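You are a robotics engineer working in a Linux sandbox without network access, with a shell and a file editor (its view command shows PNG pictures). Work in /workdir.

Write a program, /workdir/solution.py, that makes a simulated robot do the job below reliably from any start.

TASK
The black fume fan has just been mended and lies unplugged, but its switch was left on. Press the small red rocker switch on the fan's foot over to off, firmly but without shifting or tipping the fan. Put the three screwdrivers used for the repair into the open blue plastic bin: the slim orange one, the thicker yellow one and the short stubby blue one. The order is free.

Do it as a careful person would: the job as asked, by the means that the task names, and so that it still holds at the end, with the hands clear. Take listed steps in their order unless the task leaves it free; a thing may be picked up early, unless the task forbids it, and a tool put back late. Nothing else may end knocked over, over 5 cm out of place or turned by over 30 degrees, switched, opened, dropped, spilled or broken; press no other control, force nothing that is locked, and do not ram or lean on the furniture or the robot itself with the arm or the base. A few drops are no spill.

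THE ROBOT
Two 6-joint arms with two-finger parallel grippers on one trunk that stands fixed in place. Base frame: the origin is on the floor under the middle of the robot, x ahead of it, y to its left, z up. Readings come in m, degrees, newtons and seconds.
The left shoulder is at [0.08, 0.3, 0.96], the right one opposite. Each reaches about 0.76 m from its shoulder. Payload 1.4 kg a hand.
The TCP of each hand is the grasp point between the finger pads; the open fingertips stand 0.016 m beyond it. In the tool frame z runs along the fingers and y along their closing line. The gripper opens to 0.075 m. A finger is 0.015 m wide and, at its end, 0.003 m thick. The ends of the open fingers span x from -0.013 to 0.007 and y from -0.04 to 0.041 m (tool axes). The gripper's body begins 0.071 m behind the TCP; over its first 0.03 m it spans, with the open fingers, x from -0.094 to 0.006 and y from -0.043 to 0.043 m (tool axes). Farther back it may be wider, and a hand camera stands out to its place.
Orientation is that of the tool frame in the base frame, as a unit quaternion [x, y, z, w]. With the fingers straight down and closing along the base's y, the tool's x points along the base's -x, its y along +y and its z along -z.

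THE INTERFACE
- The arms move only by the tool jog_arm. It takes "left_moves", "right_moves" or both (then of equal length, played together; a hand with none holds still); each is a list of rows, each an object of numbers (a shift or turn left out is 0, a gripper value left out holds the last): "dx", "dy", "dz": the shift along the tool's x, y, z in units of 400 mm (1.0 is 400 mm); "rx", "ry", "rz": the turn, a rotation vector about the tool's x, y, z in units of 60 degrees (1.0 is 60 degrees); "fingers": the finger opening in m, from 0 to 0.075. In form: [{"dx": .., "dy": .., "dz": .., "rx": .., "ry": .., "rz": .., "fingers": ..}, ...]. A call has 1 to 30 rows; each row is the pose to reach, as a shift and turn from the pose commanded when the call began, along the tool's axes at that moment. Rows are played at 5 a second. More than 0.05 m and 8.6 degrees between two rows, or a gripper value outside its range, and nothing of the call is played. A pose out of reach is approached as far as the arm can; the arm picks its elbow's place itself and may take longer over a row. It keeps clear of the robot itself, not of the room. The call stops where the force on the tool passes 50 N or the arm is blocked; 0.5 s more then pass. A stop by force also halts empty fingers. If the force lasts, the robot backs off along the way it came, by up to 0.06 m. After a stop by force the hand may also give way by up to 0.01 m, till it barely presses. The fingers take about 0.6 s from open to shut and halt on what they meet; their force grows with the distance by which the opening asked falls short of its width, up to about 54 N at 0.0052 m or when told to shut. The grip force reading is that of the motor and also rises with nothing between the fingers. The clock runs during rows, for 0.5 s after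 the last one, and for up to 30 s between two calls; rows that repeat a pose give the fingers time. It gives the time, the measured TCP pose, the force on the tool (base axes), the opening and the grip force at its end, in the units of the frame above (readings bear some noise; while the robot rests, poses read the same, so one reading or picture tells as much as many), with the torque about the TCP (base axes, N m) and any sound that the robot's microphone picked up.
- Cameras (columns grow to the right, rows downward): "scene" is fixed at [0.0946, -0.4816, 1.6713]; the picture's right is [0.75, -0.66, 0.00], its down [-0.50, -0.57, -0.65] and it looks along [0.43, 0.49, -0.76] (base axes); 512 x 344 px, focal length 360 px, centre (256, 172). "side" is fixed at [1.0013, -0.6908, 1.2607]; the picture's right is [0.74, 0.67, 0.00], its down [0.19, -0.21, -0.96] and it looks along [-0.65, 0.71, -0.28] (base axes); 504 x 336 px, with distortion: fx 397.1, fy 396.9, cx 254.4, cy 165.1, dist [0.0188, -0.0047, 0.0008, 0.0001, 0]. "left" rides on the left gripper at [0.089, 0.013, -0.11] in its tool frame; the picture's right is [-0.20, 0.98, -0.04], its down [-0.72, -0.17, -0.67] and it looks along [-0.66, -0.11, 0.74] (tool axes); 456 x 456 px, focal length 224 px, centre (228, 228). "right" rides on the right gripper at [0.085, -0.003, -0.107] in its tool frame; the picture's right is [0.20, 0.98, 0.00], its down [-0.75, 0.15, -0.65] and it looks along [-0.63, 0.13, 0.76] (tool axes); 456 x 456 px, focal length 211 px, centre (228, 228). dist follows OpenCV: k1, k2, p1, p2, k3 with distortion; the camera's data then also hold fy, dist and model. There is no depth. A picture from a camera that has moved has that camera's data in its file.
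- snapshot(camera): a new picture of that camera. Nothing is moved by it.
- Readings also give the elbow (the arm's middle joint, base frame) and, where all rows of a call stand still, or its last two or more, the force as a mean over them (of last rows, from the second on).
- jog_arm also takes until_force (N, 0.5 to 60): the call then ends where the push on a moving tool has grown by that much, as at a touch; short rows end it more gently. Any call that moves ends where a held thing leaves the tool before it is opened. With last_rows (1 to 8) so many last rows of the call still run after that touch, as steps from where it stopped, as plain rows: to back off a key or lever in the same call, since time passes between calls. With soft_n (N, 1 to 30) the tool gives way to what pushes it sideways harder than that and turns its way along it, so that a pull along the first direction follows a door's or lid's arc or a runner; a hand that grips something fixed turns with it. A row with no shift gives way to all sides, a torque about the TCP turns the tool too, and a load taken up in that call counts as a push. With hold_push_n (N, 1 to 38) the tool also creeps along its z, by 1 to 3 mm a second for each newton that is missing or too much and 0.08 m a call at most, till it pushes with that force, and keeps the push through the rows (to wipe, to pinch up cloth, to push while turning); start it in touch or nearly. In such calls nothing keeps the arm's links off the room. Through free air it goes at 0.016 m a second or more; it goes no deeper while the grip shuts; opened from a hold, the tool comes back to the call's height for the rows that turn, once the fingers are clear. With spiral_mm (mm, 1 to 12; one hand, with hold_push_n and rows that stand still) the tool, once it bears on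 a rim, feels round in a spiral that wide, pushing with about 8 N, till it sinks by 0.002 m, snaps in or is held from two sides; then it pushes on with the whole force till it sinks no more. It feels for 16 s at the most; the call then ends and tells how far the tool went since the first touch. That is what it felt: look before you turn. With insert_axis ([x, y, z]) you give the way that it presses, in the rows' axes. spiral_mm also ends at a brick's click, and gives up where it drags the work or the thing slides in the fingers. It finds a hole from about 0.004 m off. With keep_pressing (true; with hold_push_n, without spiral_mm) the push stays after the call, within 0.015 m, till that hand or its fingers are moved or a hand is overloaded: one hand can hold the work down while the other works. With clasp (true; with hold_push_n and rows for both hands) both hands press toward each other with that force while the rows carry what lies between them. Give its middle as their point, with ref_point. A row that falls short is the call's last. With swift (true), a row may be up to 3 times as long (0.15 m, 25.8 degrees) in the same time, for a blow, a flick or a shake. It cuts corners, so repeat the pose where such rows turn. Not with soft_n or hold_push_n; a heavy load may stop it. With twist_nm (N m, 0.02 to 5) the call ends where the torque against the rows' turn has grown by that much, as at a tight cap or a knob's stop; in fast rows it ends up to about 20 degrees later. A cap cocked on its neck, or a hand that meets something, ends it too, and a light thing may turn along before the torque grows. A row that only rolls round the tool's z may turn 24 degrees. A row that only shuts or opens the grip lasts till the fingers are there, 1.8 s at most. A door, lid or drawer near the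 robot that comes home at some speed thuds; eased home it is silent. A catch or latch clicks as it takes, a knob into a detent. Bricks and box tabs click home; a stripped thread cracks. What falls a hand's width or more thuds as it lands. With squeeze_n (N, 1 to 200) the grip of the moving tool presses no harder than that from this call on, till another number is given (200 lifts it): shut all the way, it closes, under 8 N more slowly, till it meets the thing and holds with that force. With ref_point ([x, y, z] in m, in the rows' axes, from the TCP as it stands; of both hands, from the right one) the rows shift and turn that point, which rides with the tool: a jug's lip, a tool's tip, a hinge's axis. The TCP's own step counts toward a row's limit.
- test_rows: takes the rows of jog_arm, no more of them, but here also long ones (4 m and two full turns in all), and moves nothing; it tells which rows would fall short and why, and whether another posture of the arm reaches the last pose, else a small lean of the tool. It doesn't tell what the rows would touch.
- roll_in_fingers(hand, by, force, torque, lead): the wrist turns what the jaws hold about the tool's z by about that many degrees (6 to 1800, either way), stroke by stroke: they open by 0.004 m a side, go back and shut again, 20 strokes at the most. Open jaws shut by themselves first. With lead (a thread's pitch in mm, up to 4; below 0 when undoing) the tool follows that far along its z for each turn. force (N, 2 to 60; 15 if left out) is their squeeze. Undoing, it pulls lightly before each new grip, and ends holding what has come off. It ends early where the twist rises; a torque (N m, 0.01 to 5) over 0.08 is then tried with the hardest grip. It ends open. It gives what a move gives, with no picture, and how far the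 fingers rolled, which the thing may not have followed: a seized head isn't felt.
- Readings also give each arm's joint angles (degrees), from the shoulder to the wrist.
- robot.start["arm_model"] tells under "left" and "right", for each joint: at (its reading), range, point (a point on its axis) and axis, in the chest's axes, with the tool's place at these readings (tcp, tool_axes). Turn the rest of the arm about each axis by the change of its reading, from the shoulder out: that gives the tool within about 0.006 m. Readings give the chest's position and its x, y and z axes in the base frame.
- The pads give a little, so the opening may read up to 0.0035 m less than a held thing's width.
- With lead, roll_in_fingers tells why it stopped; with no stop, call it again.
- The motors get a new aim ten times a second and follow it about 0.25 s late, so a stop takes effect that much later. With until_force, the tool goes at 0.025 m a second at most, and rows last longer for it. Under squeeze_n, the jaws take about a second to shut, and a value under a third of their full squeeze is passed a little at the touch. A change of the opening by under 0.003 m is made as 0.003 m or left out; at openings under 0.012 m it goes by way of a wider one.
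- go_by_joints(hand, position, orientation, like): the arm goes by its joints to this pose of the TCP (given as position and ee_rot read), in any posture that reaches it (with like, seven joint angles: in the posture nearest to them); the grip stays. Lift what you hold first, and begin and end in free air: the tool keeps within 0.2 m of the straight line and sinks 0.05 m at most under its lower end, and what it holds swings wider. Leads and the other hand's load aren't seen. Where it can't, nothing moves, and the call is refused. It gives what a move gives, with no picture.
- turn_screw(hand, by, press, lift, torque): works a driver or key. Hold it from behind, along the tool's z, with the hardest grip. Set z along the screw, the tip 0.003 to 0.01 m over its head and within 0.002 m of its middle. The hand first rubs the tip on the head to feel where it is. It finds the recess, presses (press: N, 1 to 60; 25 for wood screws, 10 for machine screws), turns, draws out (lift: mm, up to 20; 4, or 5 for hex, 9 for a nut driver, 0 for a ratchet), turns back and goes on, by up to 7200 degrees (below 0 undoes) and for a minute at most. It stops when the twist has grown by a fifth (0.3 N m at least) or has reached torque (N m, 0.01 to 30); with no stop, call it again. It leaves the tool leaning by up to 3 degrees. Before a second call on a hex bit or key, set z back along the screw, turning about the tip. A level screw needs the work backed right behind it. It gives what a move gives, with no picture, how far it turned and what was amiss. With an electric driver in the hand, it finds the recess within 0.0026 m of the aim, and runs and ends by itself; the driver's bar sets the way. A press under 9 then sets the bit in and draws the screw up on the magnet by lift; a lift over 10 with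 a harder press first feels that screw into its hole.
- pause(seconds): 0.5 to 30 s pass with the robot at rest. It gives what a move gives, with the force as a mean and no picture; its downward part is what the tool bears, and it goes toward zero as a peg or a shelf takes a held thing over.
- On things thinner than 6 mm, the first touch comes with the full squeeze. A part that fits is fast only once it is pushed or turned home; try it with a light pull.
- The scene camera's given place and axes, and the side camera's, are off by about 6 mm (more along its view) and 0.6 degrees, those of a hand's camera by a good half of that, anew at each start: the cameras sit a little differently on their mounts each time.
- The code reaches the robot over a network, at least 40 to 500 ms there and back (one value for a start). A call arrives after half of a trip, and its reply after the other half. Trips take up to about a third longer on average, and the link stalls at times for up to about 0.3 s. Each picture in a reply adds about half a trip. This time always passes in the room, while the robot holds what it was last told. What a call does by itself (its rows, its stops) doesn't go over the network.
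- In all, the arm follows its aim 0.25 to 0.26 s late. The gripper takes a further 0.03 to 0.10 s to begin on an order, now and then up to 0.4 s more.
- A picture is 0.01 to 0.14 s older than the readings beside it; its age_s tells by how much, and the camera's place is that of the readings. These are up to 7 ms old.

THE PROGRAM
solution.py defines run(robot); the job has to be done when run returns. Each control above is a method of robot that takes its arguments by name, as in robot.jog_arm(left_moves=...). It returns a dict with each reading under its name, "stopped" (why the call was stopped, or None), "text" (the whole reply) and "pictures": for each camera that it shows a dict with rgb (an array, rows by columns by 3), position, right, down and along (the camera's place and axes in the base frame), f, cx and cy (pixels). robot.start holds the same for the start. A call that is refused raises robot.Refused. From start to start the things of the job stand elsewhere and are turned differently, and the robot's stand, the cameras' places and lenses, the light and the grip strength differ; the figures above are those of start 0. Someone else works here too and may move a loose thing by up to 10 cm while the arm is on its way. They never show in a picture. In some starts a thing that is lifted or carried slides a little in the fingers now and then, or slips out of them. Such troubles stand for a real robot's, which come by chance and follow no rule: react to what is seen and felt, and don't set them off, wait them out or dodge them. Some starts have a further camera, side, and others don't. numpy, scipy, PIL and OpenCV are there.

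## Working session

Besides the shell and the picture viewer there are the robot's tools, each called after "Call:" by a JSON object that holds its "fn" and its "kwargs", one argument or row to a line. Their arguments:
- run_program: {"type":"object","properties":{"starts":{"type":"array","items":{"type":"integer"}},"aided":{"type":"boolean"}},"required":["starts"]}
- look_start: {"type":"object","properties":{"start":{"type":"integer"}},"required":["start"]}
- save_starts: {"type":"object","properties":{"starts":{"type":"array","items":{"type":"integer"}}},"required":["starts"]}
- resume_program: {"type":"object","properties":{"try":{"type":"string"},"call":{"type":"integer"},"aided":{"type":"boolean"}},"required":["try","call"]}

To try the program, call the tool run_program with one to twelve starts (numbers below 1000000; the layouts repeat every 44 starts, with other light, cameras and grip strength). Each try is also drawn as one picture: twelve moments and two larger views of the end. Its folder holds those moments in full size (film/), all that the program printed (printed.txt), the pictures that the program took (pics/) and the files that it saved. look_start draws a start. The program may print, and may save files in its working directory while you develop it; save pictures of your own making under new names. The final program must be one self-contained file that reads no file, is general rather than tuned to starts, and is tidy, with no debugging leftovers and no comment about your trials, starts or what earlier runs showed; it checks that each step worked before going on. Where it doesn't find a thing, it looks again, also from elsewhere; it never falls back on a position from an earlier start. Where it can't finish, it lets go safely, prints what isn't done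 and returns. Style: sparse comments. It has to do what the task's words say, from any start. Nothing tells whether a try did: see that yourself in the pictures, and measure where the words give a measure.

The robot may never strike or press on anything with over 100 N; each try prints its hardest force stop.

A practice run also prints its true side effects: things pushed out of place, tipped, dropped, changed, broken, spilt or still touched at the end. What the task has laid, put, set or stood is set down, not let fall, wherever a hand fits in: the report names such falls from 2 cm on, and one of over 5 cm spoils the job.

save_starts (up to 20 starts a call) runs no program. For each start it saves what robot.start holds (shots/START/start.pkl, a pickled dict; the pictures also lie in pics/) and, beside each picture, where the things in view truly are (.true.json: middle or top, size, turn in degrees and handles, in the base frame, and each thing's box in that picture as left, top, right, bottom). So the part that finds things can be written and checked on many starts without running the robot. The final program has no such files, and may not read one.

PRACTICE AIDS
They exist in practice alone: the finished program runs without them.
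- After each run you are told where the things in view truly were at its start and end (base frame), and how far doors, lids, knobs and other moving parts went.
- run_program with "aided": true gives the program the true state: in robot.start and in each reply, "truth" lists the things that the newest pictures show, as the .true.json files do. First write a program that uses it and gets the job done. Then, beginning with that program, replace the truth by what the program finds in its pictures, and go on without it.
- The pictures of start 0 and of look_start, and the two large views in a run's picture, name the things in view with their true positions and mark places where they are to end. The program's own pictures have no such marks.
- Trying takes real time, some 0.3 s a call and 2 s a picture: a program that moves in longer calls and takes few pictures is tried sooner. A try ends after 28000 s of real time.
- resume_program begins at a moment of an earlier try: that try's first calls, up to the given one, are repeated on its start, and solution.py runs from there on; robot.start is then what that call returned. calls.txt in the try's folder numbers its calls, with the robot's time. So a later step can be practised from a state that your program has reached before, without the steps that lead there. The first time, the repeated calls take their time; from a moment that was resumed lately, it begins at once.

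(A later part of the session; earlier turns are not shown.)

Call:
{"fn": "run_program", "kwargs": {
  "starts": [1,9,10,11,14,16],
  "aided": true
}}

```text
start 1: the program ran to its end; ended at 252 s after 153 calls; force stops 0; side effects: stubby screwdriver is still touched; picture: runs/011_start1/film.png
truly, at the start (base frame, m): fume fan switch middle [0.517, 0.278, 0.883], turned to 12.0 degrees (shut -12.0, open 12.0); fume fan middle [0.543, 0.335, 0.933], turned -79.0 degrees; flat screwdriver middle [0.667, 0.081, 0.863], turned 75.0 degrees; knob bin middle [0.599, -0.205, 0.918], turned 161.0 degrees; stubby screwdriver middle [0.567, 0.038, 0.871], turned 85.0 degrees; cross-head screwdriver middle [0.683, -0.017, 0.87], turned 5.0 degrees; fan rotor middle [0.543, 0.335, 0.94], turned to -0.0 degrees (shut 0.0, open 360.0); fume fan cord middle [0.602, 0.388, 0.922]; fume fan plug middle [0.619, 0.417, 0.876], turned -81.0 degrees; bass neck middle [0.696, 0.729, 0.876], turned -85.0 degrees
truly, at the end (base frame, m): fume fan switch middle [0.517, 0.278, 0.883], turned to 12.0 degrees (shut -12.0, open 12.0); fume fan middle [0.543, 0.335, 0.933], turned -79.0 degrees; flat screwdriver middle [0.667, 0.081, 0.863], turned 75.0 degrees; knob bin middle [0.6, -0.205, 0.918], turned 161.0 degrees; stubby screwdriver middle [0.423, -0.279, 1.123], turned 8.0 degrees; cross-head screwdriver middle [0.683, -0.017, 0.87], turned 5.0 degrees; fan rotor middle [0.543, 0.335, 0.94], turned to -0.0 degrees (shut 0.0, open 360.0); barrel knob middle [0.628, -0.225, 0.866], turned 83.0 degrees; fume fan cord middle [0.602, 0.388, 0.922]; fume fan plug middle [0.619, 0.417, 0.876], turned -81.0 degrees
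truly, parts that move: fume fan switch turns from -12 (shut) to 12 (open) degrees: 12 at the start, 12 to 12 on the way, 12 at the end; fan rotor turns from 0 (shut) to 360 (open) degrees: -0 at the start, -0 to -0 on the way, -0 at the end; range dial turns from 0 (shut) to 240 (open) degrees: 0 at the start, 0 to 0 on the way, 0 at the end
Traceback (most recent call last):
  File "solution.py", line 1529, in run
    try: _run(_Api(robot))
         ~~~~^^^^^^^^^^^^^
  File "solution.py", line 1487, in run
    job.stow(kind)
    ~~~~~~~~^^^^^^
  File "solution.py", line 1479, in stow
    raise Failed(f"the {kind.name} screwdriver is not in the bin")
<run_path>.Failed: the stubby screwdriver is not in the bin

start 9: the program ran to its end; ended at 408 s after 178 calls; force stops 0; side effects: none; picture: runs/011_start9/film.png
truly, at the start (base frame, m): fume fan middle [0.58, 0.203, 0.835], turned -94.0 degrees; flat screwdriver middle [0.572, -0.037, 0.771], turned -71.0 degrees; knob bin middle [0.638, -0.344, 0.821], turned -156.0 degrees; stubby screwdriver middle [0.649, 0.021, 0.78], turned 176.0 degrees; cross-head screwdriver middle [0.708, -0.075, 0.777], turned 6.0 degrees; fan rotor middle [0.579, 0.203, 0.841], turned to 0.0 degrees (shut 0.0, open 360.0); barrel knob middle [0.578, -0.29, 0.774], turned -62.0 degrees; dome knob middle [0.596, -0.329, 0.777], turned 79.0 degrees; skirted knob middle [0.606, -0.282, 0.775], turned -109.0 degrees; fume fan plug middle [0.627, 0.353, 0.784], turned -63.0 degrees; fume fan cord middle [0.633, 0.263, 0.791]; barrel knob middle [0.627, -0.324, 0.774], turned 32.0 degrees; dome knob middle [0.645, -0.271, 0.777], turned -156.0 degrees; dome knob middle [0.647, -0.36, 0.777], turned 173.0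 degrees; skirted knob middle [0.658, -0.307, 0.775], turned -15.0 degrees; barrel knob middle [0.671, -0.34, 0.774], turned 126.0 degrees
truly, at the end (base frame, m): fume fan switch middle [0.544, 0.159, 0.789], turned to 12.0 degrees (shut -12.0, open 12.0); fume fan middle [0.58, 0.204, 0.835], turned -94.0 degrees; flat screwdriver middle [0.58, -0.033, 0.771], turned -60.0 degrees; knob bin middle [0.638, -0.344, 0.821], turned -156.0 degrees; stubby screwdriver middle [0.538, -0.088, 0.774], turned 101.0 degrees; cross-head screwdriver middle [0.708, -0.075, 0.777], turned 6.0 degrees; barrel knob middle [0.578, -0.29, 0.774], turned -62.0 degrees; dome knob middle [0.596, -0.329, 0.777], turned 79.0 degrees; skirted knob middle [0.606, -0.282, 0.775], turned -109.0 degrees; fan rotor middle [0.579, 0.204, 0.841], turned to 0.0 degrees (shut 0.0, open 360.0); barrel knob middle [0.627, -0.324, 0.774], turned 32.0 degrees; dome knob middle [0.645, -0.271, 0.777], turned -156.0 degrees; dome knob middle [0.647, -0.36, 0.777], turned 173.0 degrees; skirted knob middle [0.658, -0.307, 0.775], turned -15.0 degrees
truly, parts that move: fan rotor turns from 0 (shut) to 360 (open) degrees: 0 at the start, 0 to 0 on the way, 0 at the end; fume fan switch turns from -12 (shut) to 12 (open) degrees: 12 at the start, 12 to 12 on the way, 12 at the end
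Traceback (most recent call last):
  File "solution.py", line 1529, in run
    try: _run(_Api(robot))
         ~~~~^^^^^^^^^^^^^
  File "solution.py", line 1487, in run
    job.stow(kind)
    ~~~~~~~~^^^^^^
  File "solution.py", line 1479, in stow
    raise Failed(f"the {kind.name} screwdriver is not in the bin")
<run_path>.Failed: the stubby screwdriver is not in the bin

start 10: the program ran to its end; ended at 274 s after 159 calls; force stops 0; side effects: stubby screwdriver is still touched; picture: runs/011_start10/film.png
truly, at the start (base frame, m): fume fan switch middle [0.594, 0.153, 0.858], turned to 12.0 degrees (shut -12.0, open 12.0); fume fan middle [0.625, 0.202, 0.909], turned -82.0 degrees; flat screwdriver middle [0.529, 0.049, 0.837], turned -119.0 degrees; knob bin middle [0.641, -0.324, 0.887], turned -14.0 degrees; stubby screwdriver middle [0.511, 0.161, 0.846], turned -83.0 degrees; cross-head screwdriver middle [0.71, -0.05, 0.844], turned 7.0 degrees; dome knob middle [0.591, -0.372, 0.842], turned -14.0 degrees; skirted knob middle [0.603, -0.339, 0.84], turned 127.0 degrees; barrel knob middle [0.612, -0.307, 0.84], turned -92.0 degrees; fume fan plug middle [0.639, 0.326, 0.848], turned -87.0 degrees; fume fan cord middle [0.641, 0.288, 0.862]; barrel knob middle [0.637, -0.345, 0.84], turned 174.0 degrees; fan rotor middle [0.625, 0.202, 0.916], turned to -0.0 degrees (shut 0.0, open 360.0); dome knob middle [0.644, -0.307, 0.842], turned -45.0 degrees; skirted knob middle [0.629, -0.388, 0.84], turned 33.0 degrees; dome knob middle [0.666, -0.36, 0.842], turned -139.0 degrees
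truly, at the end (base frame, m): fume fan switch middle [0.594, 0.153, 0.858], turned to 12.0 degrees (shut -12.0, open 12.0); fume fan middle [0.625, 0.202, 0.909], turned -82.0 degrees; flat screwdriver middle [0.529, 0.049, 0.837], turned -119.0 degrees; knob bin middle [0.65, -0.291, 0.887], turned 13.0 degrees; stubby screwdriver middle [0.417, -0.281, 1.106], turned 4.0 degrees; cross-head screwdriver middle [0.71, -0.05, 0.844], turned 7.0 degrees; barrel knob middle [0.609, -0.29, 0.84], turned -64.0 degrees; skirted knob middle [0.621, -0.324, 0.84], turned 154.0 degrees; dome knob middle [0.638, -0.274, 0.842], turned -16.0 degrees; dome knob middle [0.628, -0.359, 0.842], turned 13.0 degrees; barrel knob middle [0.655, -0.312, 0.84], turned -160.0 degrees; skirted knob middle [0.669, -0.356, 0.84], turned 60.0 degrees; skirted knob middle [0.68, -0.268, 0.84], turned 29.0 degrees; dome knob middle [0.688, -0.312, 0.842], turned -112.0 degrees; barrel knob middle [0.698, -0.353, 0.84], turned 107.0 degrees; fan rotor middle [0.625, 0.202, 0.916], turned to -0.0 degrees (shut 0.0, open 360.0)
truly, parts that move: fume fan switch turns from -12 (shut) to 12 (open) degrees: 12 at the start, 12 to 12 on the way, 12 at the end; fan rotor turns from 0 (shut) to 360 (open) degrees: -0 at the start, -0 to -0 on the way, -0 at the end
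Traceback (most recent call last):
  File "solution.py", line 1529, in run
    try: _run(_Api(robot))
         ~~~~^^^^^^^^^^^^^
  File "solution.py", line 1487, in run
    job.stow(kind)
    ~~~~~~~~^^^^^^
  File "solution.py", line 1479, in stow
    raise Failed(f"the {kind.name} screwdriver is not in the bin")
<run_path>.Failed: the stubby screwdriver is not in the bin

start 11: the program ran to its end; ended at 367 s after 217 calls; force stops 0; side effects: none; picture: runs/011_start11/film.png
truly, at the start (base frame, m): fume fan switch middle [0.573, 0.146, 0.783], turned to 12.0 degrees (shut -12.0, open 12.0); fume fan middle [0.607, 0.191, 0.831], turned -88.0 degrees; flat screwdriver middle [0.787, 0.003, 0.763], turned 10.0 degrees; knob bin middle [0.58, -0.38, 0.811], turned -3.0 degrees; stubby screwdriver middle [0.512, 0.052, 0.771], turned 33.0 degrees; cross-head screwdriver middle [0.634, -0.096, 0.767], turned 2.0 degrees; barrel knob middle [0.547, -0.368, 0.766], turned -81.0 degrees; skirted knob middle [0.544, -0.403, 0.766], turned 138.0 degrees; dome knob middle [0.579, -0.362, 0.769], turned -34.0 degrees; dome knob middle [0.539, -0.44, 0.769], turned -3.0 degrees; barrel knob middle [0.58, -0.402, 0.766], turned -175.0 degrees; fan rotor middle [0.607, 0.191, 0.838], turned to 0.0 degrees (shut 0.0, open 360.0); fume fan plug middle [0.622, 0.315, 0.777], turned -89.0 degrees; dome knob middle [0.612, -0.412, 0.769], turned -128.0 degrees; fume fan cord middle [0.653, 0.247, 0.799]; black test lead middle [0.75, -0.154, 0.784]
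truly, at the end (base frame, m): fume fan switch middle [0.573, 0.146, 0.783], turned to 12.0 degrees (shut -12.0, open 12.0); fume fan middle [0.607, 0.191, 0.831], turned -88.0 degrees; flat screwdriver middle [0.839, 0.034, 0.763], turned 23.0 degrees; knob bin middle [0.58, -0.38, 0.811], turned -3.0 degrees; stubby screwdriver middle [0.6, -0.341, 0.774], turned -96.0 degrees; cross-head screwdriver middle [0.56, -0.373, 0.773], turned -84.0 degrees; barrel knob middle [0.538, -0.372, 0.766], turned -81.0 degrees; skirted knob middle [0.543, -0.403, 0.766], turned 138.0 degrees; dome knob middle [0.583, -0.361, 0.769], turned -36.0 degrees; dome knob middle [0.539, -0.44, 0.769], turned -3.0 degrees; barrel knob middle [0.58, -0.402, 0.766], turned -175.0 degrees; skirted knob middle [0.616, -0.365, 0.766], turned 13.0 degrees; dome knob middle [0.612, -0.412, 0.769], turned -128.0 degrees; skirted knob middle [0.58, -0.448, 0.766], turned 44.0 degrees; barrel knob middle [0.609, -0.454, 0.766], turned 91.0 degrees
truly, parts that move: fume fan switch turns from -12 (shut) to 12 (open) degrees: 12 at the start, 12 to 12 on the way, 12 at the end; fan rotor turns from 0 (shut) to 360 (open) degrees: 0 at the start, 0 to 0 on the way, 0 at the end; range dial turns from 0 (shut) to 240 (open) degrees: 0 at the start, 0 to 0 on the way, 0 at the end
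Traceback (most recent call last):
  File "solution.py", line 1529, in run
    try: _run(_Api(robot))
         ~~~~^^^^^^^^^^^^^
  File "solution.py", line 1487, in run
    job.stow(kind)
    ~~~~~~~~^^^^^^
  File "solution.py", line 1479, in stow
    raise Failed(f"the {kind.name} screwdriver is not in the bin")
<run_path>.Failed: the orange screwdriver is not in the bin

start 14: the program ran to its end; ended at 380 s after 217 calls; force stops 0; side effects: flat screwdriver was let fall 2 cm into its place; picture: runs/011_start14/film.png
truly, at the start (base frame, m): fume fan switch middle [0.604, 0.163, 0.801], turned to 12.0 degrees (shut -12.0, open 12.0); fume fan middle [0.636, 0.208, 0.846], turned -90.0 degrees; flat screwdriver middle [0.682, 0.037, 0.784], turned -116.0 degrees; knob bin middle [0.592, -0.279, 0.833], turned 2.0 degrees; stubby screwdriver middle [0.538, -0.023, 0.791], turned 25.0 degrees; cross-head screwdriver middle [0.699, -0.079, 0.79], turned 4.0 degrees; skirted knob middle [0.559, -0.305, 0.787], turned 143.0 degrees; dome knob middle [0.558, -0.341, 0.789], turned 2.0 degrees; barrel knob middle [0.56, -0.27, 0.787], turned -76.0 degrees; dome knob middle [0.59, -0.261, 0.789], turned -29.0 degrees; barrel knob middle [0.594, -0.301, 0.787], turned -170.0 degrees; skirted knob middle [0.598, -0.346, 0.787], turned 49.0 degrees; dome knob middle [0.625, -0.308, 0.789], turned -123.0 degrees; skirted knob middle [0.626, -0.261, 0.787], turned 18.0 degrees; barrel knob middle [0.626, -0.35, 0.787], turned 96.0 degrees; fume fan plug middle [0.633, 0.33, 0.794], turned -74.0 degrees
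truly, at the end (base frame, m): fume fan switch middle [0.604, 0.163, 0.801], turned to 12.0 degrees (shut -12.0, open 12.0); fume fan middle [0.636, 0.208, 0.846], turned -90.0 degrees; flat screwdriver middle [0.656, 0.059, 0.784], turned -165.0 degrees; knob bin middle [0.591, -0.277, 0.833], turned 2.0 degrees; cross-head screwdriver middle [0.608, -0.272, 0.807], turned 98.0 degrees; barrel knob middle [0.558, -0.269, 0.787], turned -76.0 degrees; skirted knob middle [0.558, -0.304, 0.787], turned 143.0 degrees; dome knob middle [0.557, -0.341, 0.789], turned 2.0 degrees; dome knob middle [0.587, -0.26, 0.789], turned -28.0 degrees; barrel knob middle [0.593, -0.299, 0.787], turned -170.0 degrees; skirted knob middle [0.597, -0.345, 0.787], turned 49.0 degrees; skirted knob middle [0.624, -0.26, 0.787], turned 18.0 degrees; dome knob middle [0.641, -0.299, 0.789], turned -120.0 degrees
truly, parts that move: fume fan switch turns from -12 (shut) to 12 (open) degrees: 12 at the start, 12 to 12 on the way, 12 at the end; fan rotor turns from 0 (shut) to 360 (open) degrees: 0 at the start, 0 to 0 on the way, 0 at the end; range dial turns from 0 (shut) to 240 (open) degrees: 0 at the start, 0 to 0 on the way, 0 at the end
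Traceback (most recent call last):
  File "solution.py", line 1529, in run
    try: _run(_Api(robot))
         ~~~~^^^^^^^^^^^^^
  File "solution.py", line 1487, in run
    job.stow(kind)
    ~~~~~~~~^^^^^^
  File "solution.py", line 1479, in stow
    raise Failed(f"the {kind.name} screwdriver is not in the bin")
<run_path>.Failed: the orange screwdriver is not in the bin

start 16: the program ran to its end; ended at 450 s after 254 calls; force stops 0; side effects: none; picture: runs/011_start16/film.png
truly, at the start (base frame, m): fume fan switch middle [0.605, 0.163, 0.873], turned to 12.0 degrees (shut -12.0, open 12.0); fume fan middle [0.638, 0.216, 0.921], turned -89.0 degrees; flat screwdriver middle [0.656, 0.0, 0.853], turned 169.0 degrees; knob bin middle [0.551, -0.341, 0.906], turned -107.0 degrees; stubby screwdriver middle [0.515, 0.117, 0.862], turned -165.0 degrees; cross-head screwdriver middle [0.693, -0.068, 0.86], turned 2.0 degrees; barrel knob middle [0.468, -0.352, 0.857], turned -13.0 degrees; skirted knob middle [0.482, -0.324, 0.857], turned -60.0 degrees; dome knob middle [0.5, -0.285, 0.86], turned -107.0 degrees; dome knob middle [0.511, -0.365, 0.86], turned 128.0 degrees; barrel knob middle [0.528, -0.335, 0.857], turned 81.0 degrees; skirted knob middle [0.536, -0.299, 0.857], turned 34.0 degrees; fan rotor middle [0.638, 0.216, 0.928], turned to 0.0 degrees (shut 0.0, open 360.0); skirted knob middle [0.556, -0.381, 0.857], turned -91.0 degrees; barrel knob middle [0.57, -0.311, 0.857], turned 175.0 degrees; fume fan cord middle [0.662, 0.312, 0.879]
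truly, at the end (base frame, m): fume fan switch middle [0.611, 0.162, 0.873], turned to 11.9 degrees (shut -12.0, open 12.0); fume fan middle [0.642, 0.216, 0.921], turned -86.0 degrees; flat screwdriver middle [0.54, -0.355, 0.878], turned -13.0 degrees; knob bin middle [0.57, -0.336, 0.906], turned -108.0 degrees; stubby screwdriver middle [0.591, -0.366, 0.865], turned 112.0 degrees; cross-head screwdriver middle [0.555, -0.315, 0.864], turned -12.0 degrees; barrel knob middle [0.485, -0.348, 0.857], turned -15.0 degrees; skirted knob middle [0.497, -0.324, 0.857], turned -63.0 degrees; dome knob middle [0.528, -0.36, 0.86], turned 127.0 degrees; dome knob middle [0.519, -0.28, 0.86], turned -108.0 degrees; barrel knob middle [0.549, -0.334, 0.857], turned 80.0 degrees; skirted knob middle [0.555, -0.294, 0.857], turned 33.0 degrees; skirted knob middle [0.567, -0.379, 0.857], turned -92.0 degrees; barrel knob middle [0.589, -0.305, 0.857], turned 175.0 degrees; dome knob middle [0.597, -0.336, 0.86], turned -141.0 degrees; fan rotor middle [0.642, 0.216, 0.928], turned to -0.8 degrees (shut 0.0, open 360.0)
truly, parts that move: fume fan switch turns from -12 (shut) to 12 (open) degrees: 12 at the start, 11.2 to 12 on the way, 11.9 at the end; fan rotor turns from 0 (shut) to 360 (open) degrees: 0 at the start, -0.8 to 0 on the way, -0.8 at the end
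```

```bash
cd /workdir && ls && wc -l src/*.py && cat src/a_geometry.py src/b_views.py
```

```text
ba.py
ba2.py
build.py
cache
common.py
dev.py
dev_tail.py
exp_head.py
kin.py
lk.py
mont.py
pics
runs
shots
solution.py
src
start0
t1.py
t10.py
t11.py
t2.py
t3.py
t4.py
t5.py
t6.py
t7.py
t8.py
t9.py
tab.py
v
  188 src/a_geometry.py
  120 src/b_views.py
   96 src/c_calibrate.py
  127 src/d_world.py
  289 src/e_find.py
  275 src/f_plan.py
  124 src/g_robot.py
  272 src/h_job.py
 1491 total
"""Switch the fume fan off and put the three screwdrivers into the blue bin."""
import copy
from dataclasses import dataclass, field, replace
from itertools import combinations, product
from operator import itemgetter

import cv2
import numpy as np
from scipy import ndimage
from scipy.optimize import least_squares
from scipy.spatial.transform import Rotation as Rot

rad = np.radians
UP = np.array([0.0, 0.0, 1.0])


class Failed(Exception):
    """A step could not be carried out."""


# ---------------------------------------------------------------- geometry

def norm(v):
    return np.linalg.norm(v, axis=-1)


def unit(v):
    v = np.asarray(v, float)
    return v / np.maximum(norm(v), 1e-12)[..., None]


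def wrap(angle):
    return (angle + np.pi) % (2 * np.pi) - np.pi


def level(angle):
    """Horizontal unit vector with this heading."""
    return vector(np.cos(angle), np.sin(angle), 0)


def bearing(v):
    return np.arctan2(v[..., 1], v[..., 0])


def ramp(value, zero, one):
    return np.clip((value - zero) / (one - zero), 0, 1)


def vector(*parts):
    return np.stack(np.broadcast_arrays(*parts), -1).astype(float)


def grid(*axes):
    return np.stack(np.meshgrid(*axes, indexing="ij"), -1).reshape(-1, len(axes)).astype(float)


def turn(axis, angle):
    angle = np.asarray(angle, float)
    i, j = (axis + 1) % 3, (axis + 2) % 3
    R = np.zeros(angle.shape + (3, 3))
    R[..., axis, axis] = 1
    R[..., i, i] = R[..., j, j] = np.cos(angle)
    R[..., j, i] = np.sin(angle)
    R[..., i, j] = -np.sin(angle)
    return R


def tool_frame(heading, pitch=0.0, lean=0.0):
    """Fingers down with the camera behind them, then pitched forward and leant to the left."""
    return turn(2, heading) @ turn(0, lean) @ turn(1, np.pi - np.asarray(pitch))


def carried(p, R, points):
    """Tool-frame points in the base frame, for one pose or many."""
    return p[..., None, :] + points @ np.swapaxes(R, -1, -2)


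@dataclass
class Box:
    """An upright box: the middle of its underside, its heading and its length, width and height."""
    foot: np.ndarray
    yaw: float
    size: np.ndarray

    @property
    def frame(self):
        return self.foot, turn(2, self.yaw)

    def point(self, shares):
        return self.foot + (np.asarray(shares) * self.size) @ turn(2, self.yaw).T

    def corners(self):
        return carried(*self.frame, grid((-0.5, 0.5), (-0.5, 0.5), (0, 1)) * self.size[..., None, :])

    def grown(self, margin):
        return Box(self.foot - margin * UP, self.yaw, self.size + 2 * margin)

    def local(self, points):
        return (points - self.foot) @ turn(2, self.yaw)

    def distance(self, points):
        half = np.asarray(self.size) / 2
        d = np.abs(self.local(points) - UP * half[2]) - half
        return norm(np.maximum(d, 0)) + np.minimum(d.max(-1), 0)


class Kinematics:
    """Closed-form model of one arm. Joints: heading, shoulder, elbow, wrist pitch, wrist lean, roll."""

    def __init__(self, model, chest):
        base, shoulder, _, elbow, wrist, lean, roll = np.array(model["point"]) + chest
        axes, at = np.array(model["axis"]), rad(model["at"])
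        centre = roll + axes[6] * ((lean - roll) @ axes[6])
        self.base = np.array([base[0], base[1], shoulder[2]])
        self.offset = np.hypot(*(shoulder - base)[:2])
        self.upper, self.fore, self.neck = norm(elbow - shoulder), norm(wrist - elbow), norm(centre - wrist)
        self.tool = np.array(model["tool_axes"]) @ (np.array(model["tcp"]) + chest - centre)
        self.straight = at[3] - np.arccos(unit(elbow - shoulder) @ unit(wrist - elbow))
        limits = np.array(model["range"], float)[[0, 1, 3, 4, 5, 6]]
        limits[0] = -100, 100
        limits[4] -= limits[4].mean()
        self.low, self.high = rad(limits).T
        self.errors = np.zeros(7)  # offsets of the six joints, and the hand's droop at the wrist

    def with_errors(self, errors):
        other = copy.copy(self)
        other.errors = np.array(errors)
        return other

    def chain(self, q):
        """Elbow, wrist, TCP and tool axes at these joint readings."""
        q = q + self.errors[:6]
        out = level(q[..., 0])

        def link(length, slope):
            return length * (out * np.sin(slope)[..., None] + UP * np.cos(slope)[..., None])

        slope = q[..., 1:4].sum(-1)
        elbow = self.base + self.offset * out + link(self.upper, q[..., 1])
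        wrist = elbow + link(self.fore, q[..., 1] + q[..., 2] - self.straight)
        R = turn(2, q[..., 0]) @ turn(1, slope + self.errors[6]) @ turn(0, q[..., 4]) @ turn(2, q[..., 5])
        return elbow, wrist, wrist + link(self.neck, slope) + R @ self.tool, R

    def pose(self, q):
        return self.chain(q)[2:]

    def solve(self, p, R):
        """Joint readings for TCP poses, and the slack to the arm's limits (below 0: out of reach)."""
        w = p - R @ self.tool - self.base
        heading = bearing(w)
        M = turn(2, -heading) @ R
        slope = np.arctan2(M[..., 0, 2], M[..., 2, 2]) % (2 * np.pi) - self.errors[6]
        r = norm(w[..., :2]) - self.offset - self.neck * np.sin(slope)
        z = w[..., 2] - self.neck * np.cos(slope)
        span = np.hypot(r, z)
        cosine = (span ** 2 - self.upper ** 2 - self.fore ** 2) / (2 * self.upper * self.fore)
        bend = np.arccos(np.clip(cosine, -1, 1))
        shoulder = np.arctan2(r, z) - np.arctan2(self.fore * np.sin(bend), self.upper + self.fore * np.cos(bend))
        elbow = bend + self.straight
        lean, roll = np.arcsin(np.clip(-M[..., 1, 2], -1, 1)), np.arctan2(M[..., 1, 0], M[..., 1, 1])
        q = np.stack([heading, shoulder, elbow, slope - shoulder - elbow, lean, roll], -1) - self.errors[:6]
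        joint_slack = np.minimum(q - self.low, self.high - q).min(-1) - rad(2)
        return q, np.minimum(0.3 * joint_slack, self.upper + self.fore - span - 0.001)

    def solve_leaning(self, p, R):
        """Like solve, but the fingers swing outward where the wrist can't bend down far enough."""
        for _ in range(4):
            q = self.solve(p, R)[0]
            over = np.maximum(q[..., 3] - self.high[3] + rad(6), 0)
            R = turn(2, q[..., 0]) @ turn(1, -over) @ turn(2, -q[..., 0]) @ R
        return self.solve(p, R)


def search(cost, ranges, count=600, rounds=8, seed=None):
    """Random search in shrinking steps; cost takes one array for each range. Gives the best values and their cost."""
    rng = np.random.default_rng(0)
    low, high = np.array(ranges, float).T
    best, costs = np.empty((0, len(low))), np.empty(0)
    for k in range(-3, rounds):
        x = rng.uniform(low, high, (count, len(low)))
        if k == -1 and seed is not None:
            x = np.clip(seed + (x - (low + high) / 2) * 0.1, low, high)
        if k >= 0:
            x = np.clip(rng.choice(best, count) + rng.normal(size=x.shape) * (high - low) * 0.15 * 0.68 ** k, low, high)
        best, costs = np.vstack([best, x]), np.r_[costs, cost(*x.T)]
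        order = np.argsort(costs)[:count // (12 + 4 * max(k, 0))]
        best, costs = best[order], costs[order]
    return best[0], costs[0]


# ---------------------------------------------------------------- the hand's shape

def hand_parts(opening):
    """Convex pieces of the gripper, as corner points in the tool frame."""
    finger = np.array([(x, y, z) for z, far, thick in ((0.016, -0.001, 0.003), (-0.046, -0.06, 0.022),
                                                       (-0.062, -0.066, 0.022))
                       for x in (0.007, far) for y in (0, thick)])
    fingers = [(finger + (0, opening / 2, 0)) * (1, side, 1) for side in (1, -1)]
    plate = grid((-0.094, 0.006), (-0.043, 0.043), (-0.06, -0.085))
    motor = np.vstack([level(np.arange(8) * np.pi / 4) * 0.033 + (-0.044, 0, z) for z in (-0.085, -0.19)])
    return fingers + [plate, motor]


# ---------------------------------------------------------------- pictures

class View:
    """One picture with the best known pose of its camera."""

    def __init__(self, picture):
        self.f, self.centre = picture["f"], np.array([picture["cx"], picture["cy"]]) - 0.5
        self.rgb = np.ascontiguousarray(picture["rgb"], dtype=np.uint8)
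        if picture.get("dist") is not None:
            ideal = np.array([[self.f, 0, self.centre[0]], [0, self.f, self.centre[1]], [0, 0, 1]])
            lens = ideal.copy()
            lens[1, 1] = picture.get("fy", self.f)
            self.rgb = cv2.undistort(self.rgb, lens, np.array(picture["dist"], float), None, ideal)
        self.eye = np.array(picture["position"], float)
        self.axes = Rot.from_matrix(np.array([picture[k] for k in ("right", "down", "along")], float).T).as_matrix()
        self.hidden = np.zeros(self.rgb.shape[:2], np.uint8)
        self.log = np.log(cv2.GaussianBlur(self.rgb.astype(np.float32), (0, 0), 0.6) + 10)
        self.arm = self.joints = None

    def project(self, points):
        X = (points - self.eye) @ self.axes
        return X[..., :2] / np.maximum(X[..., 2:], 0.004) * self.f + self.centre

    def rays(self, pixels):
        flat = (np.asarray(pixels, float) - self.centre) / self.f
        return unit(np.concatenate([flat, np.ones_like(flat[..., :1])], -1)) @ self.axes.T

    def at_height(self, pixels, z):
        rays = self.rays(pixels)
        return self.eye + rays * ((z - self.eye[2]) / np.minimum(rays[..., 2], -1e-3))[..., None]

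    def sample(self, image, points):
        u, v = np.moveaxis(self.project(points), -1, 0)
        if image.ndim == 2:
            return ndimage.map_coordinates(image, [v, u], output=float, order=1, mode="nearest")
        return np.stack([ndimage.map_coordinates(image[..., k], [v, u], output=float, order=1, mode="nearest")
                         for k in range(image.shape[2])], -1)

    def shows(self, points):
        uv = self.project(points)
        inside = ((uv > 1) & (uv < np.array(self.hidden.shape[::-1]) - 2)).all(-1)
        return inside & ((points - self.eye) @ self.axes[:, 2] > 0.02) & (self.sample(self.hidden, points) < 0.5)

    def outline(self, parts, grow=0):
        mask = np.zeros_like(self.hidden)
        for points in parts:
            if ((points - self.eye) @ self.axes[:, 2]).max() > 0.02:
                cv2.fillConvexPoly(mask, cv2.convexHull(np.rint(self.project(points)).astype(np.int32)), 1)
        return cv2.dilate(mask, disc(grow))

    def hide(self, spheres):
        centres, radii = spheres
        depths = (centres - self.eye) @ self.axes[:, 2]
        for pixel, depth, radius in zip(np.rint(self.project(centres)).astype(int).tolist(), depths, radii):
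            if depth > 0.1:
                cv2.circle(self.hidden, pixel, int(self.f * (radius + 0.02) / depth), 1, -1)

    def without(self, parts):
        """A copy in which these solids hide what they cover."""
        other = copy.copy(self)
        other.hidden = self.hidden | self.outline(parts, 2)
        return other

    def ride(self, arm, joints, opening):
        """Tie a hand camera's picture to its arm, and mask the gripper."""
        self.arm, self.joints, self.opening = arm, joints, opening
        self.eye, self.axes = arm.camera_pose(joints)
        self.tcp, self.tool = arm.real.pose(joints)
        self.hidden = self.outline([carried(self.tcp, self.tool, part) for part in hand_parts(opening)], 4)

    def classify(self, height):
        """Rate each pixel for the colours of the job, against the bench's own colour in this picture."""
        red, green, blue = np.moveaxis(self.log, -1, 0)
        tone = np.dstack([red - green, green - blue, self.log.max(-1)])
        spots = grid(np.arange(0.45, 0.8, 0.01), np.arange(-0.45, 0.45, 0.01), [height])
        seen = self.sample(tone, spots[self.shows(spots)])
        wood = seen[((seen > (-0.1, 0.05, 4.5)) & (seen < (0.42, 0.75, 6))).all(-1)]
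        self.tint = tone - np.median(np.vstack([wood] + [(0.15, 0.3, 5.3)] * 10), 0).astype(np.float32)
        redder, yellower, lighter = np.moveaxis(self.tint, -1, 0)
        self.colours = {
            "blue": ramp(0.6 * (blue - green) - 0.4 * yellower, 0.13, 0.25) * ramp(redder, 0.2, 0.05),
            "dark": ramp(lighter, -0.4, -0.8) * ramp(redder, 0.4, 0.2),
            "red": ramp(redder, 0.3, 0.7),
            "yellow": ramp(yellower, 0.1, 0.35) * ramp(redder, 0.38, 0.22) * ramp(lighter, -1.2, -0.8),
            "orange": ramp(redder, 0.12, 0.33) * ramp(redder - 0.3 * yellower, 1.1, 0.75) * ramp(yellower, -0.35, -0.15),
        }
        self.colours["stubby"] = np.maximum(self.colours["blue"], ramp(lighter, -0.6, -1) * ramp(red - blue, 0.45, 0.3))
        self.colours["wood"] = ramp(np.hypot(redder, 0.7 * yellower), 0.2, 0.13) * ramp(lighter, -0.9, -0.6)


def disc(radius):
    return cv2.getStructuringElement(cv2.MORPH_ELLIPSE, (2 * radius + 1,) * 2)


def blobs(mask, least=1):
    """Pixel lists (column, row) of a mask's connected parts, largest first."""
    _, labels, stats, _ = cv2.connectedComponentsWithStats(mask.astype(np.uint8))
    order = 1 + np.argsort(-stats[1:, 4])
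    return [np.argwhere(labels == k)[:, ::-1] for k in order[:40] if stats[k, 4] >= least]


def signed_distance(mask):
    mask = mask.astype(np.uint8)
    inside, outside = (cv2.distanceTransform(m, cv2.DIST_L2, 5) for m in (mask, 1 - mask))
    return cv2.GaussianBlur(np.clip(np.where(mask, 0.5 - inside, outside - 0.5), -500, 500), (0, 0), 0.8)
```

```bash
cd /workdir && cat src/c_calibrate.py src/d_world.py
```

```text
# ---------------------------------------------------------------- calibration from the survey pictures

def centre_camera(arm, views):
    """Correct a hand camera's place on its bracket by the outline of the shut fingers."""
    view = views[0]
    light = np.max([v.rgb.max(-1) for v in views], 0).astype(np.float32)
    z = np.arange(-0.046, 0.013, 0.003)
    half = np.interp(z, (-0.0485, -0.013, 0.0156), (0.0215, 0.0065, 0.0013))
    rim = np.vstack([np.c_[0.005 + 0 * z, side * half, z] for side in (1, -1)] + [(0.005, 0, 0.0156)] * 4)
    dark, lit = (np.median(view.sample(light, carried(view.tcp, view.tool, grid([0.005], ys, zs))))
                 for ys, zs in (((-0.008, 0.008), z[:4]), ((-0.024, -0.02, 0.02, 0.024), z[-9:])))
    distance = signed_distance(light < 0.6 * dark + 0.4 * lit)

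    def misfit(shift):
        return np.r_[view.sample(distance, carried(view.tcp, view.tool, rim - shift)), shift / 0.002]

    arm.eye = arm.eye + least_squares(misfit, np.zeros(3), loss="soft_l1", x_scale=0.002, jac="3-point",
                                      bounds=(-0.008, 0.008)).x


def match_features(views):
    """Pairs of view numbers, and the two camera-frame rays of each matched feature."""
    sift, found, pairs, rays = cv2.SIFT_create(1200, contrastThreshold=0.012), {}, [], []
    for k, view in enumerate(views):
        free = 1 - cv2.dilate(view.hidden, disc(5))
        points, marks = sift.detectAndCompute(cv2.cvtColor(view.rgb, cv2.COLOR_RGB2GRAY), free)
        if len(points) > 2:
            found[k] = view.rays(cv2.KeyPoint_convert(points) - 0.25), np.sqrt(marks / marks.sum(1, keepdims=True))
    for i, j in combinations(found, 2):
        if norm(views[i].eye - views[j].eye) < 0.03:
            continue
        gap = np.sqrt(np.maximum(2 - 2 * found[i][1] @ found[j][1].T, 0))
        best, two = gap.argmin(1), np.partition(gap, 1, axis=1)
        a, b = found[i][0], found[j][0][best]
        good = (two[:, 0] < 0.8 * two[:, 1]) & (gap.argmin(0)[best] == np.arange(len(best)))
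        good &= np.abs(epipolar(views[j].eye - views[i].eye, a, b)[0]) < 0.15
        pairs.append(np.tile((i, j), (good.sum(), 1)))
        rays.append(np.stack([a[good] @ views[i].axes, b[good] @ views[j].axes], 1))
    return np.vstack(pairs), np.vstack(rays)


def epipolar(baseline, a, b):
    """The angle by which two rays miss each other, and its slopes by each camera's shift and turn."""
    na, nb = np.cross(baseline, a), np.cross(baseline, b)
    scale = np.hypot(norm(na), norm(nb))[:, None]
    shift, along = np.cross(a, b) / scale, unit(baseline)
    shift = shift - along * (shift * along).sum(-1, keepdims=True)
    return ((na * b / scale).sum(-1), np.c_[-shift, np.cross(nb, a) / scale], np.c_[shift, np.cross(b, na) / scale])


JOINT_SPREAD = rad([0.5, 0.6, 0.6, 1.5, 2.5, 3.0, 2.0])


def calibrate(arms, views):
    """Fit the arms' joint errors and the cameras' poses to matched features; gives the features' places."""
    pairs, rays = match_features(views)
    given = [(view.eye, view.axes) for view in views]
    spread = np.concatenate([JOINT_SPREAD] * len(arms)
                            + [np.repeat((0.0015, 0.004) if view.arm else (0.005, 0.008), 3) for view in views])
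    shared = len(JOINT_SPREAD) * len(arms)

    def poses(x):
        for arm, errors in zip(arms, np.split(x[:shared], len(arms))):
            arm.real = arm.ideal.with_errors(errors)
        eyes, axes = map(np.array, zip(*(v.arm.camera_pose(v.joints) if v.arm else g for v, g in zip(views, given))))
        own = x[shared:].reshape(-1, 6)
        return eyes + own[:, :3], Rot.from_rotvec(own[:, 3:]).as_matrix() @ axes

    x = np.zeros(len(spread))
    eyes, axes = poses(x)
    effect = np.array([np.c_[e - eyes, Rot.from_matrix(a @ axes.transpose(0, 2, 1)).as_rotvec()].ravel() / 1e-4
                       for e, a in map(poses, 1e-4 * np.eye(len(x)))]).T
    rows = np.arange(len(pairs))
    for scale in np.r_[np.geomspace(0.05, 0.002, 16), [0.002] * 10]:
        eyes, axes = poses(x)
        a, b = np.einsum("nkij,nkj->kni", axes[pairs], rays)
        baseline = eyes[pairs[:, 1]] - eyes[pairs[:, 0]]
        slopes = np.zeros((len(pairs), len(views), 6))
        miss, slopes[rows, pairs[:, 0]], slopes[rows, pairs[:, 1]] = epipolar(baseline, a, b)
        A = slopes.reshape(len(pairs), -1) @ effect
        weight = 1 / (scale * (1 + (miss / scale / 2) ** 2)) ** 2
        x -= np.linalg.solve(A.T @ (A * weight[:, None]) + np.diag(spread ** -2), A.T @ (weight * miss) + x / spread ** 2)
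    for view, eye, frame in zip(views, *poses(x)):
        view.eye, view.axes = eye, frame
    cosine = (a * b).sum(1)
    depth = ((baseline * a).sum(1) - cosine * (baseline * b).sum(1)) / (1 - cosine ** 2 + 1e-9)
    return (eyes[pairs[:, 0]] + depth[:, None] * a)[(np.abs(miss) < 0.004) & (depth > 0) & (cosine < 0.99)]


def bench_height(points):
    near = points[(points[:, 0] > 0.35) & (points[:, 0] < 1.05) & (np.abs(points[:, 1]) < 0.65), 2]
    heights = np.arange(0.6, 1.0, 0.0005)
    votes = np.exp(-0.5 * ((near - heights[:, None]) / 0.004) ** 2).sum(1)
    return heights[votes.argmax()], votes.max()


# ---------------------------------------------------------------- what is on the bench

@dataclass(frozen=True)
class Kind:
    """A screwdriver's usual size and its handle's profile: shares of the length from the butt, and of the radius."""
    name: str
    length: float
    radius: float
    stations: tuple
    girths: tuple
    grip: tuple


KINDS = (Kind("stubby", 0.089, 0.016, (0, 0.03, 0.1, 0.25, 0.44, 0.55), (0.3, 0.6, 0.95, 1, 0.8, 0.75), (0.22, 0.28)),
         Kind("yellow", 0.163, 0.0125, (0, 0.08, 0.35, 0.44, 0.5, 0.54), (0.6, 1, 0.95, 0.65, 0.8, 0.7), (0.15, 0.31)),
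         Kind("orange", 0.156, 0.01, (0, 0.1, 0.2, 0.48, 0.54, 0.57), (0.5, 1, 0.97, 0.55, 0.72, 0.6), (0.15, 0.35)))


@dataclass
class Driver:
    """A screwdriver's butt and the way it points; both may be arrays of candidates."""
    kind: Kind
    butt: np.ndarray
    axis: np.ndarray
    length: float

    def at(self, shares):
        return self.butt[..., None, :] + self.axis[..., None, :] * np.multiply.outer(self.length, shares)[..., None]

    @property
    def handle(self):
        return self.at([0.25])[..., 0, :]

    def spheres(self):
        shares = np.linspace(0.7 * self.kind.radius / self.kind.length, 1, 11)
        girths = np.interp(shares, self.kind.stations, self.kind.girths, right=0.2)
        return self.at(shares), girths * self.kind.radius

    def carried(self, p, R):
        return Driver(self.kind, p + np.einsum("...ij,...j->...i", R, self.butt),
                      np.einsum("...ij,...j->...i", R, self.axis), self.length)

    def relative(self, p, R):
        return Driver(self.kind, self.butt - p, self.axis, self.length).carried(0, np.swapaxes(R, -1, -2))


def sphere_gap(a, b):
    """The least gap between two sets of spheres; the first may be many sets."""
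    (centres, radii), (others, sizes) = a, b
    squares = (centres ** 2).sum(-1)[..., None] - 2 * centres @ others.T + (others ** 2).sum(-1)
    return ((np.sqrt(np.maximum(squares, 0)) - sizes).min(-1, initial=1) - radii).min(-1)


def joined(sets):
    sets = list(sets) or [(np.empty((0, 3)), np.empty(0))]
    return np.concatenate([s[0] for s in sets], -2), np.concatenate([s[1] for s in sets])


def fan_parts(fan):
    body = Box(fan.foot + 0.07 * fan.size[..., :1] * level(fan.yaw), fan.yaw, fan.size * (0.54, 0.86, 1))
    return [Box(fan.foot, fan.yaw, fan.size * (1, 1, 0.13)), body]


BIN_FLOOR, BIN_WALL, BIN_FRONT = 0.004, 0.003, 0.6
KNOB_RADIUS = 0.012


@dataclass
class Bench:
    """The x axes of bin and fan point to the low front wall and into the grille; the bin's content is in its frame."""
    height: float
    bin: Box = None
    fan: Box = None
    switch: np.ndarray = None
    extent: np.ndarray = None
    bare: np.ndarray = None
    clutter: np.ndarray = None
    knobs: np.ndarray = None
    lying: dict = field(default_factory=dict)
    stowed: dict = field(default_factory=dict)

    def bin_inside(self, points):
        """How far points are inside the bin's walls."""
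        return (self.bin.size[:2] / 2 - BIN_WALL - np.abs(self.bin.local(points)[..., :2])).min(-1)

    def bin_sight(self, eye, points):
        """How far the lines from an eye to points in the bin keep inside its rim."""
        share = (self.height + self.bin.size[2] - points[..., 2:]) / (eye - points)[..., 2:]
        return self.bin_inside(points + np.minimum(share, 1) * (eye - points))

    def wall_distance(self, points):
        x, y, z = np.moveaxis(self.bin.local(points), -1, 0)
        length, width, height = self.bin.size
        end, side = np.abs(x) - (length - BIN_WALL) / 2, np.abs(y) - (width - BIN_WALL) / 2
        to_side = side ** 2 + np.maximum(end, 0) ** 2 + np.maximum(z - height, 0) ** 2
        to_end = end ** 2 + np.maximum(side, 0) ** 2 + np.maximum(z - height * np.where(x > 0, BIN_FRONT, 1), 0) ** 2
        return np.sqrt(np.minimum(to_side, to_end)) - BIN_WALL / 2

    def solids(self):
        return [box.corners() for box in [self.bin] + fan_parts(self.fan)]

    def room(self, spheres, in_bin=False):
        """The least gap between spheres and the bin or the fan."""
        centres, radii = spheres
        if in_bin:
            return (self.wall_distance(centres) - radii).min(-1)
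        return (np.min([box.distance(centres) for box in [self.bin] + fan_parts(self.fan)], 0) - radii).min(-1)

    def others(self, kind, near):
        """Spheres for the other screwdrivers, and for the clutter near a point."""
        clutter = self.clutter[np.argsort(norm(self.clutter - near))[:50]]
        return joined([(clutter, np.full(len(clutter), 0.012))]
                      + [driver.spheres() for other, driver in self.lying.items() if other is not kind])

    def content(self):
        """Spheres for the knobs in the bin, and for the screwdrivers in it."""
        knobs = self.knobs, np.full(len(self.knobs), KNOB_RADIUS)
        return [(carried(*self.bin.frame, centres), radii)
                for centres, radii in (knobs, joined(driver.spheres() for driver in self.stowed.values()))]

    def note(self, driver):
        """Take down where a screwdriver lies; the bench under it counts as bare."""
        self.lying[driver.kind] = driver
        under = norm(plane(self.height)[..., None, :] - driver.spheres()[0]).min(-1) < 0.045
        self.bare = self.bare | (under & self.extent)
```

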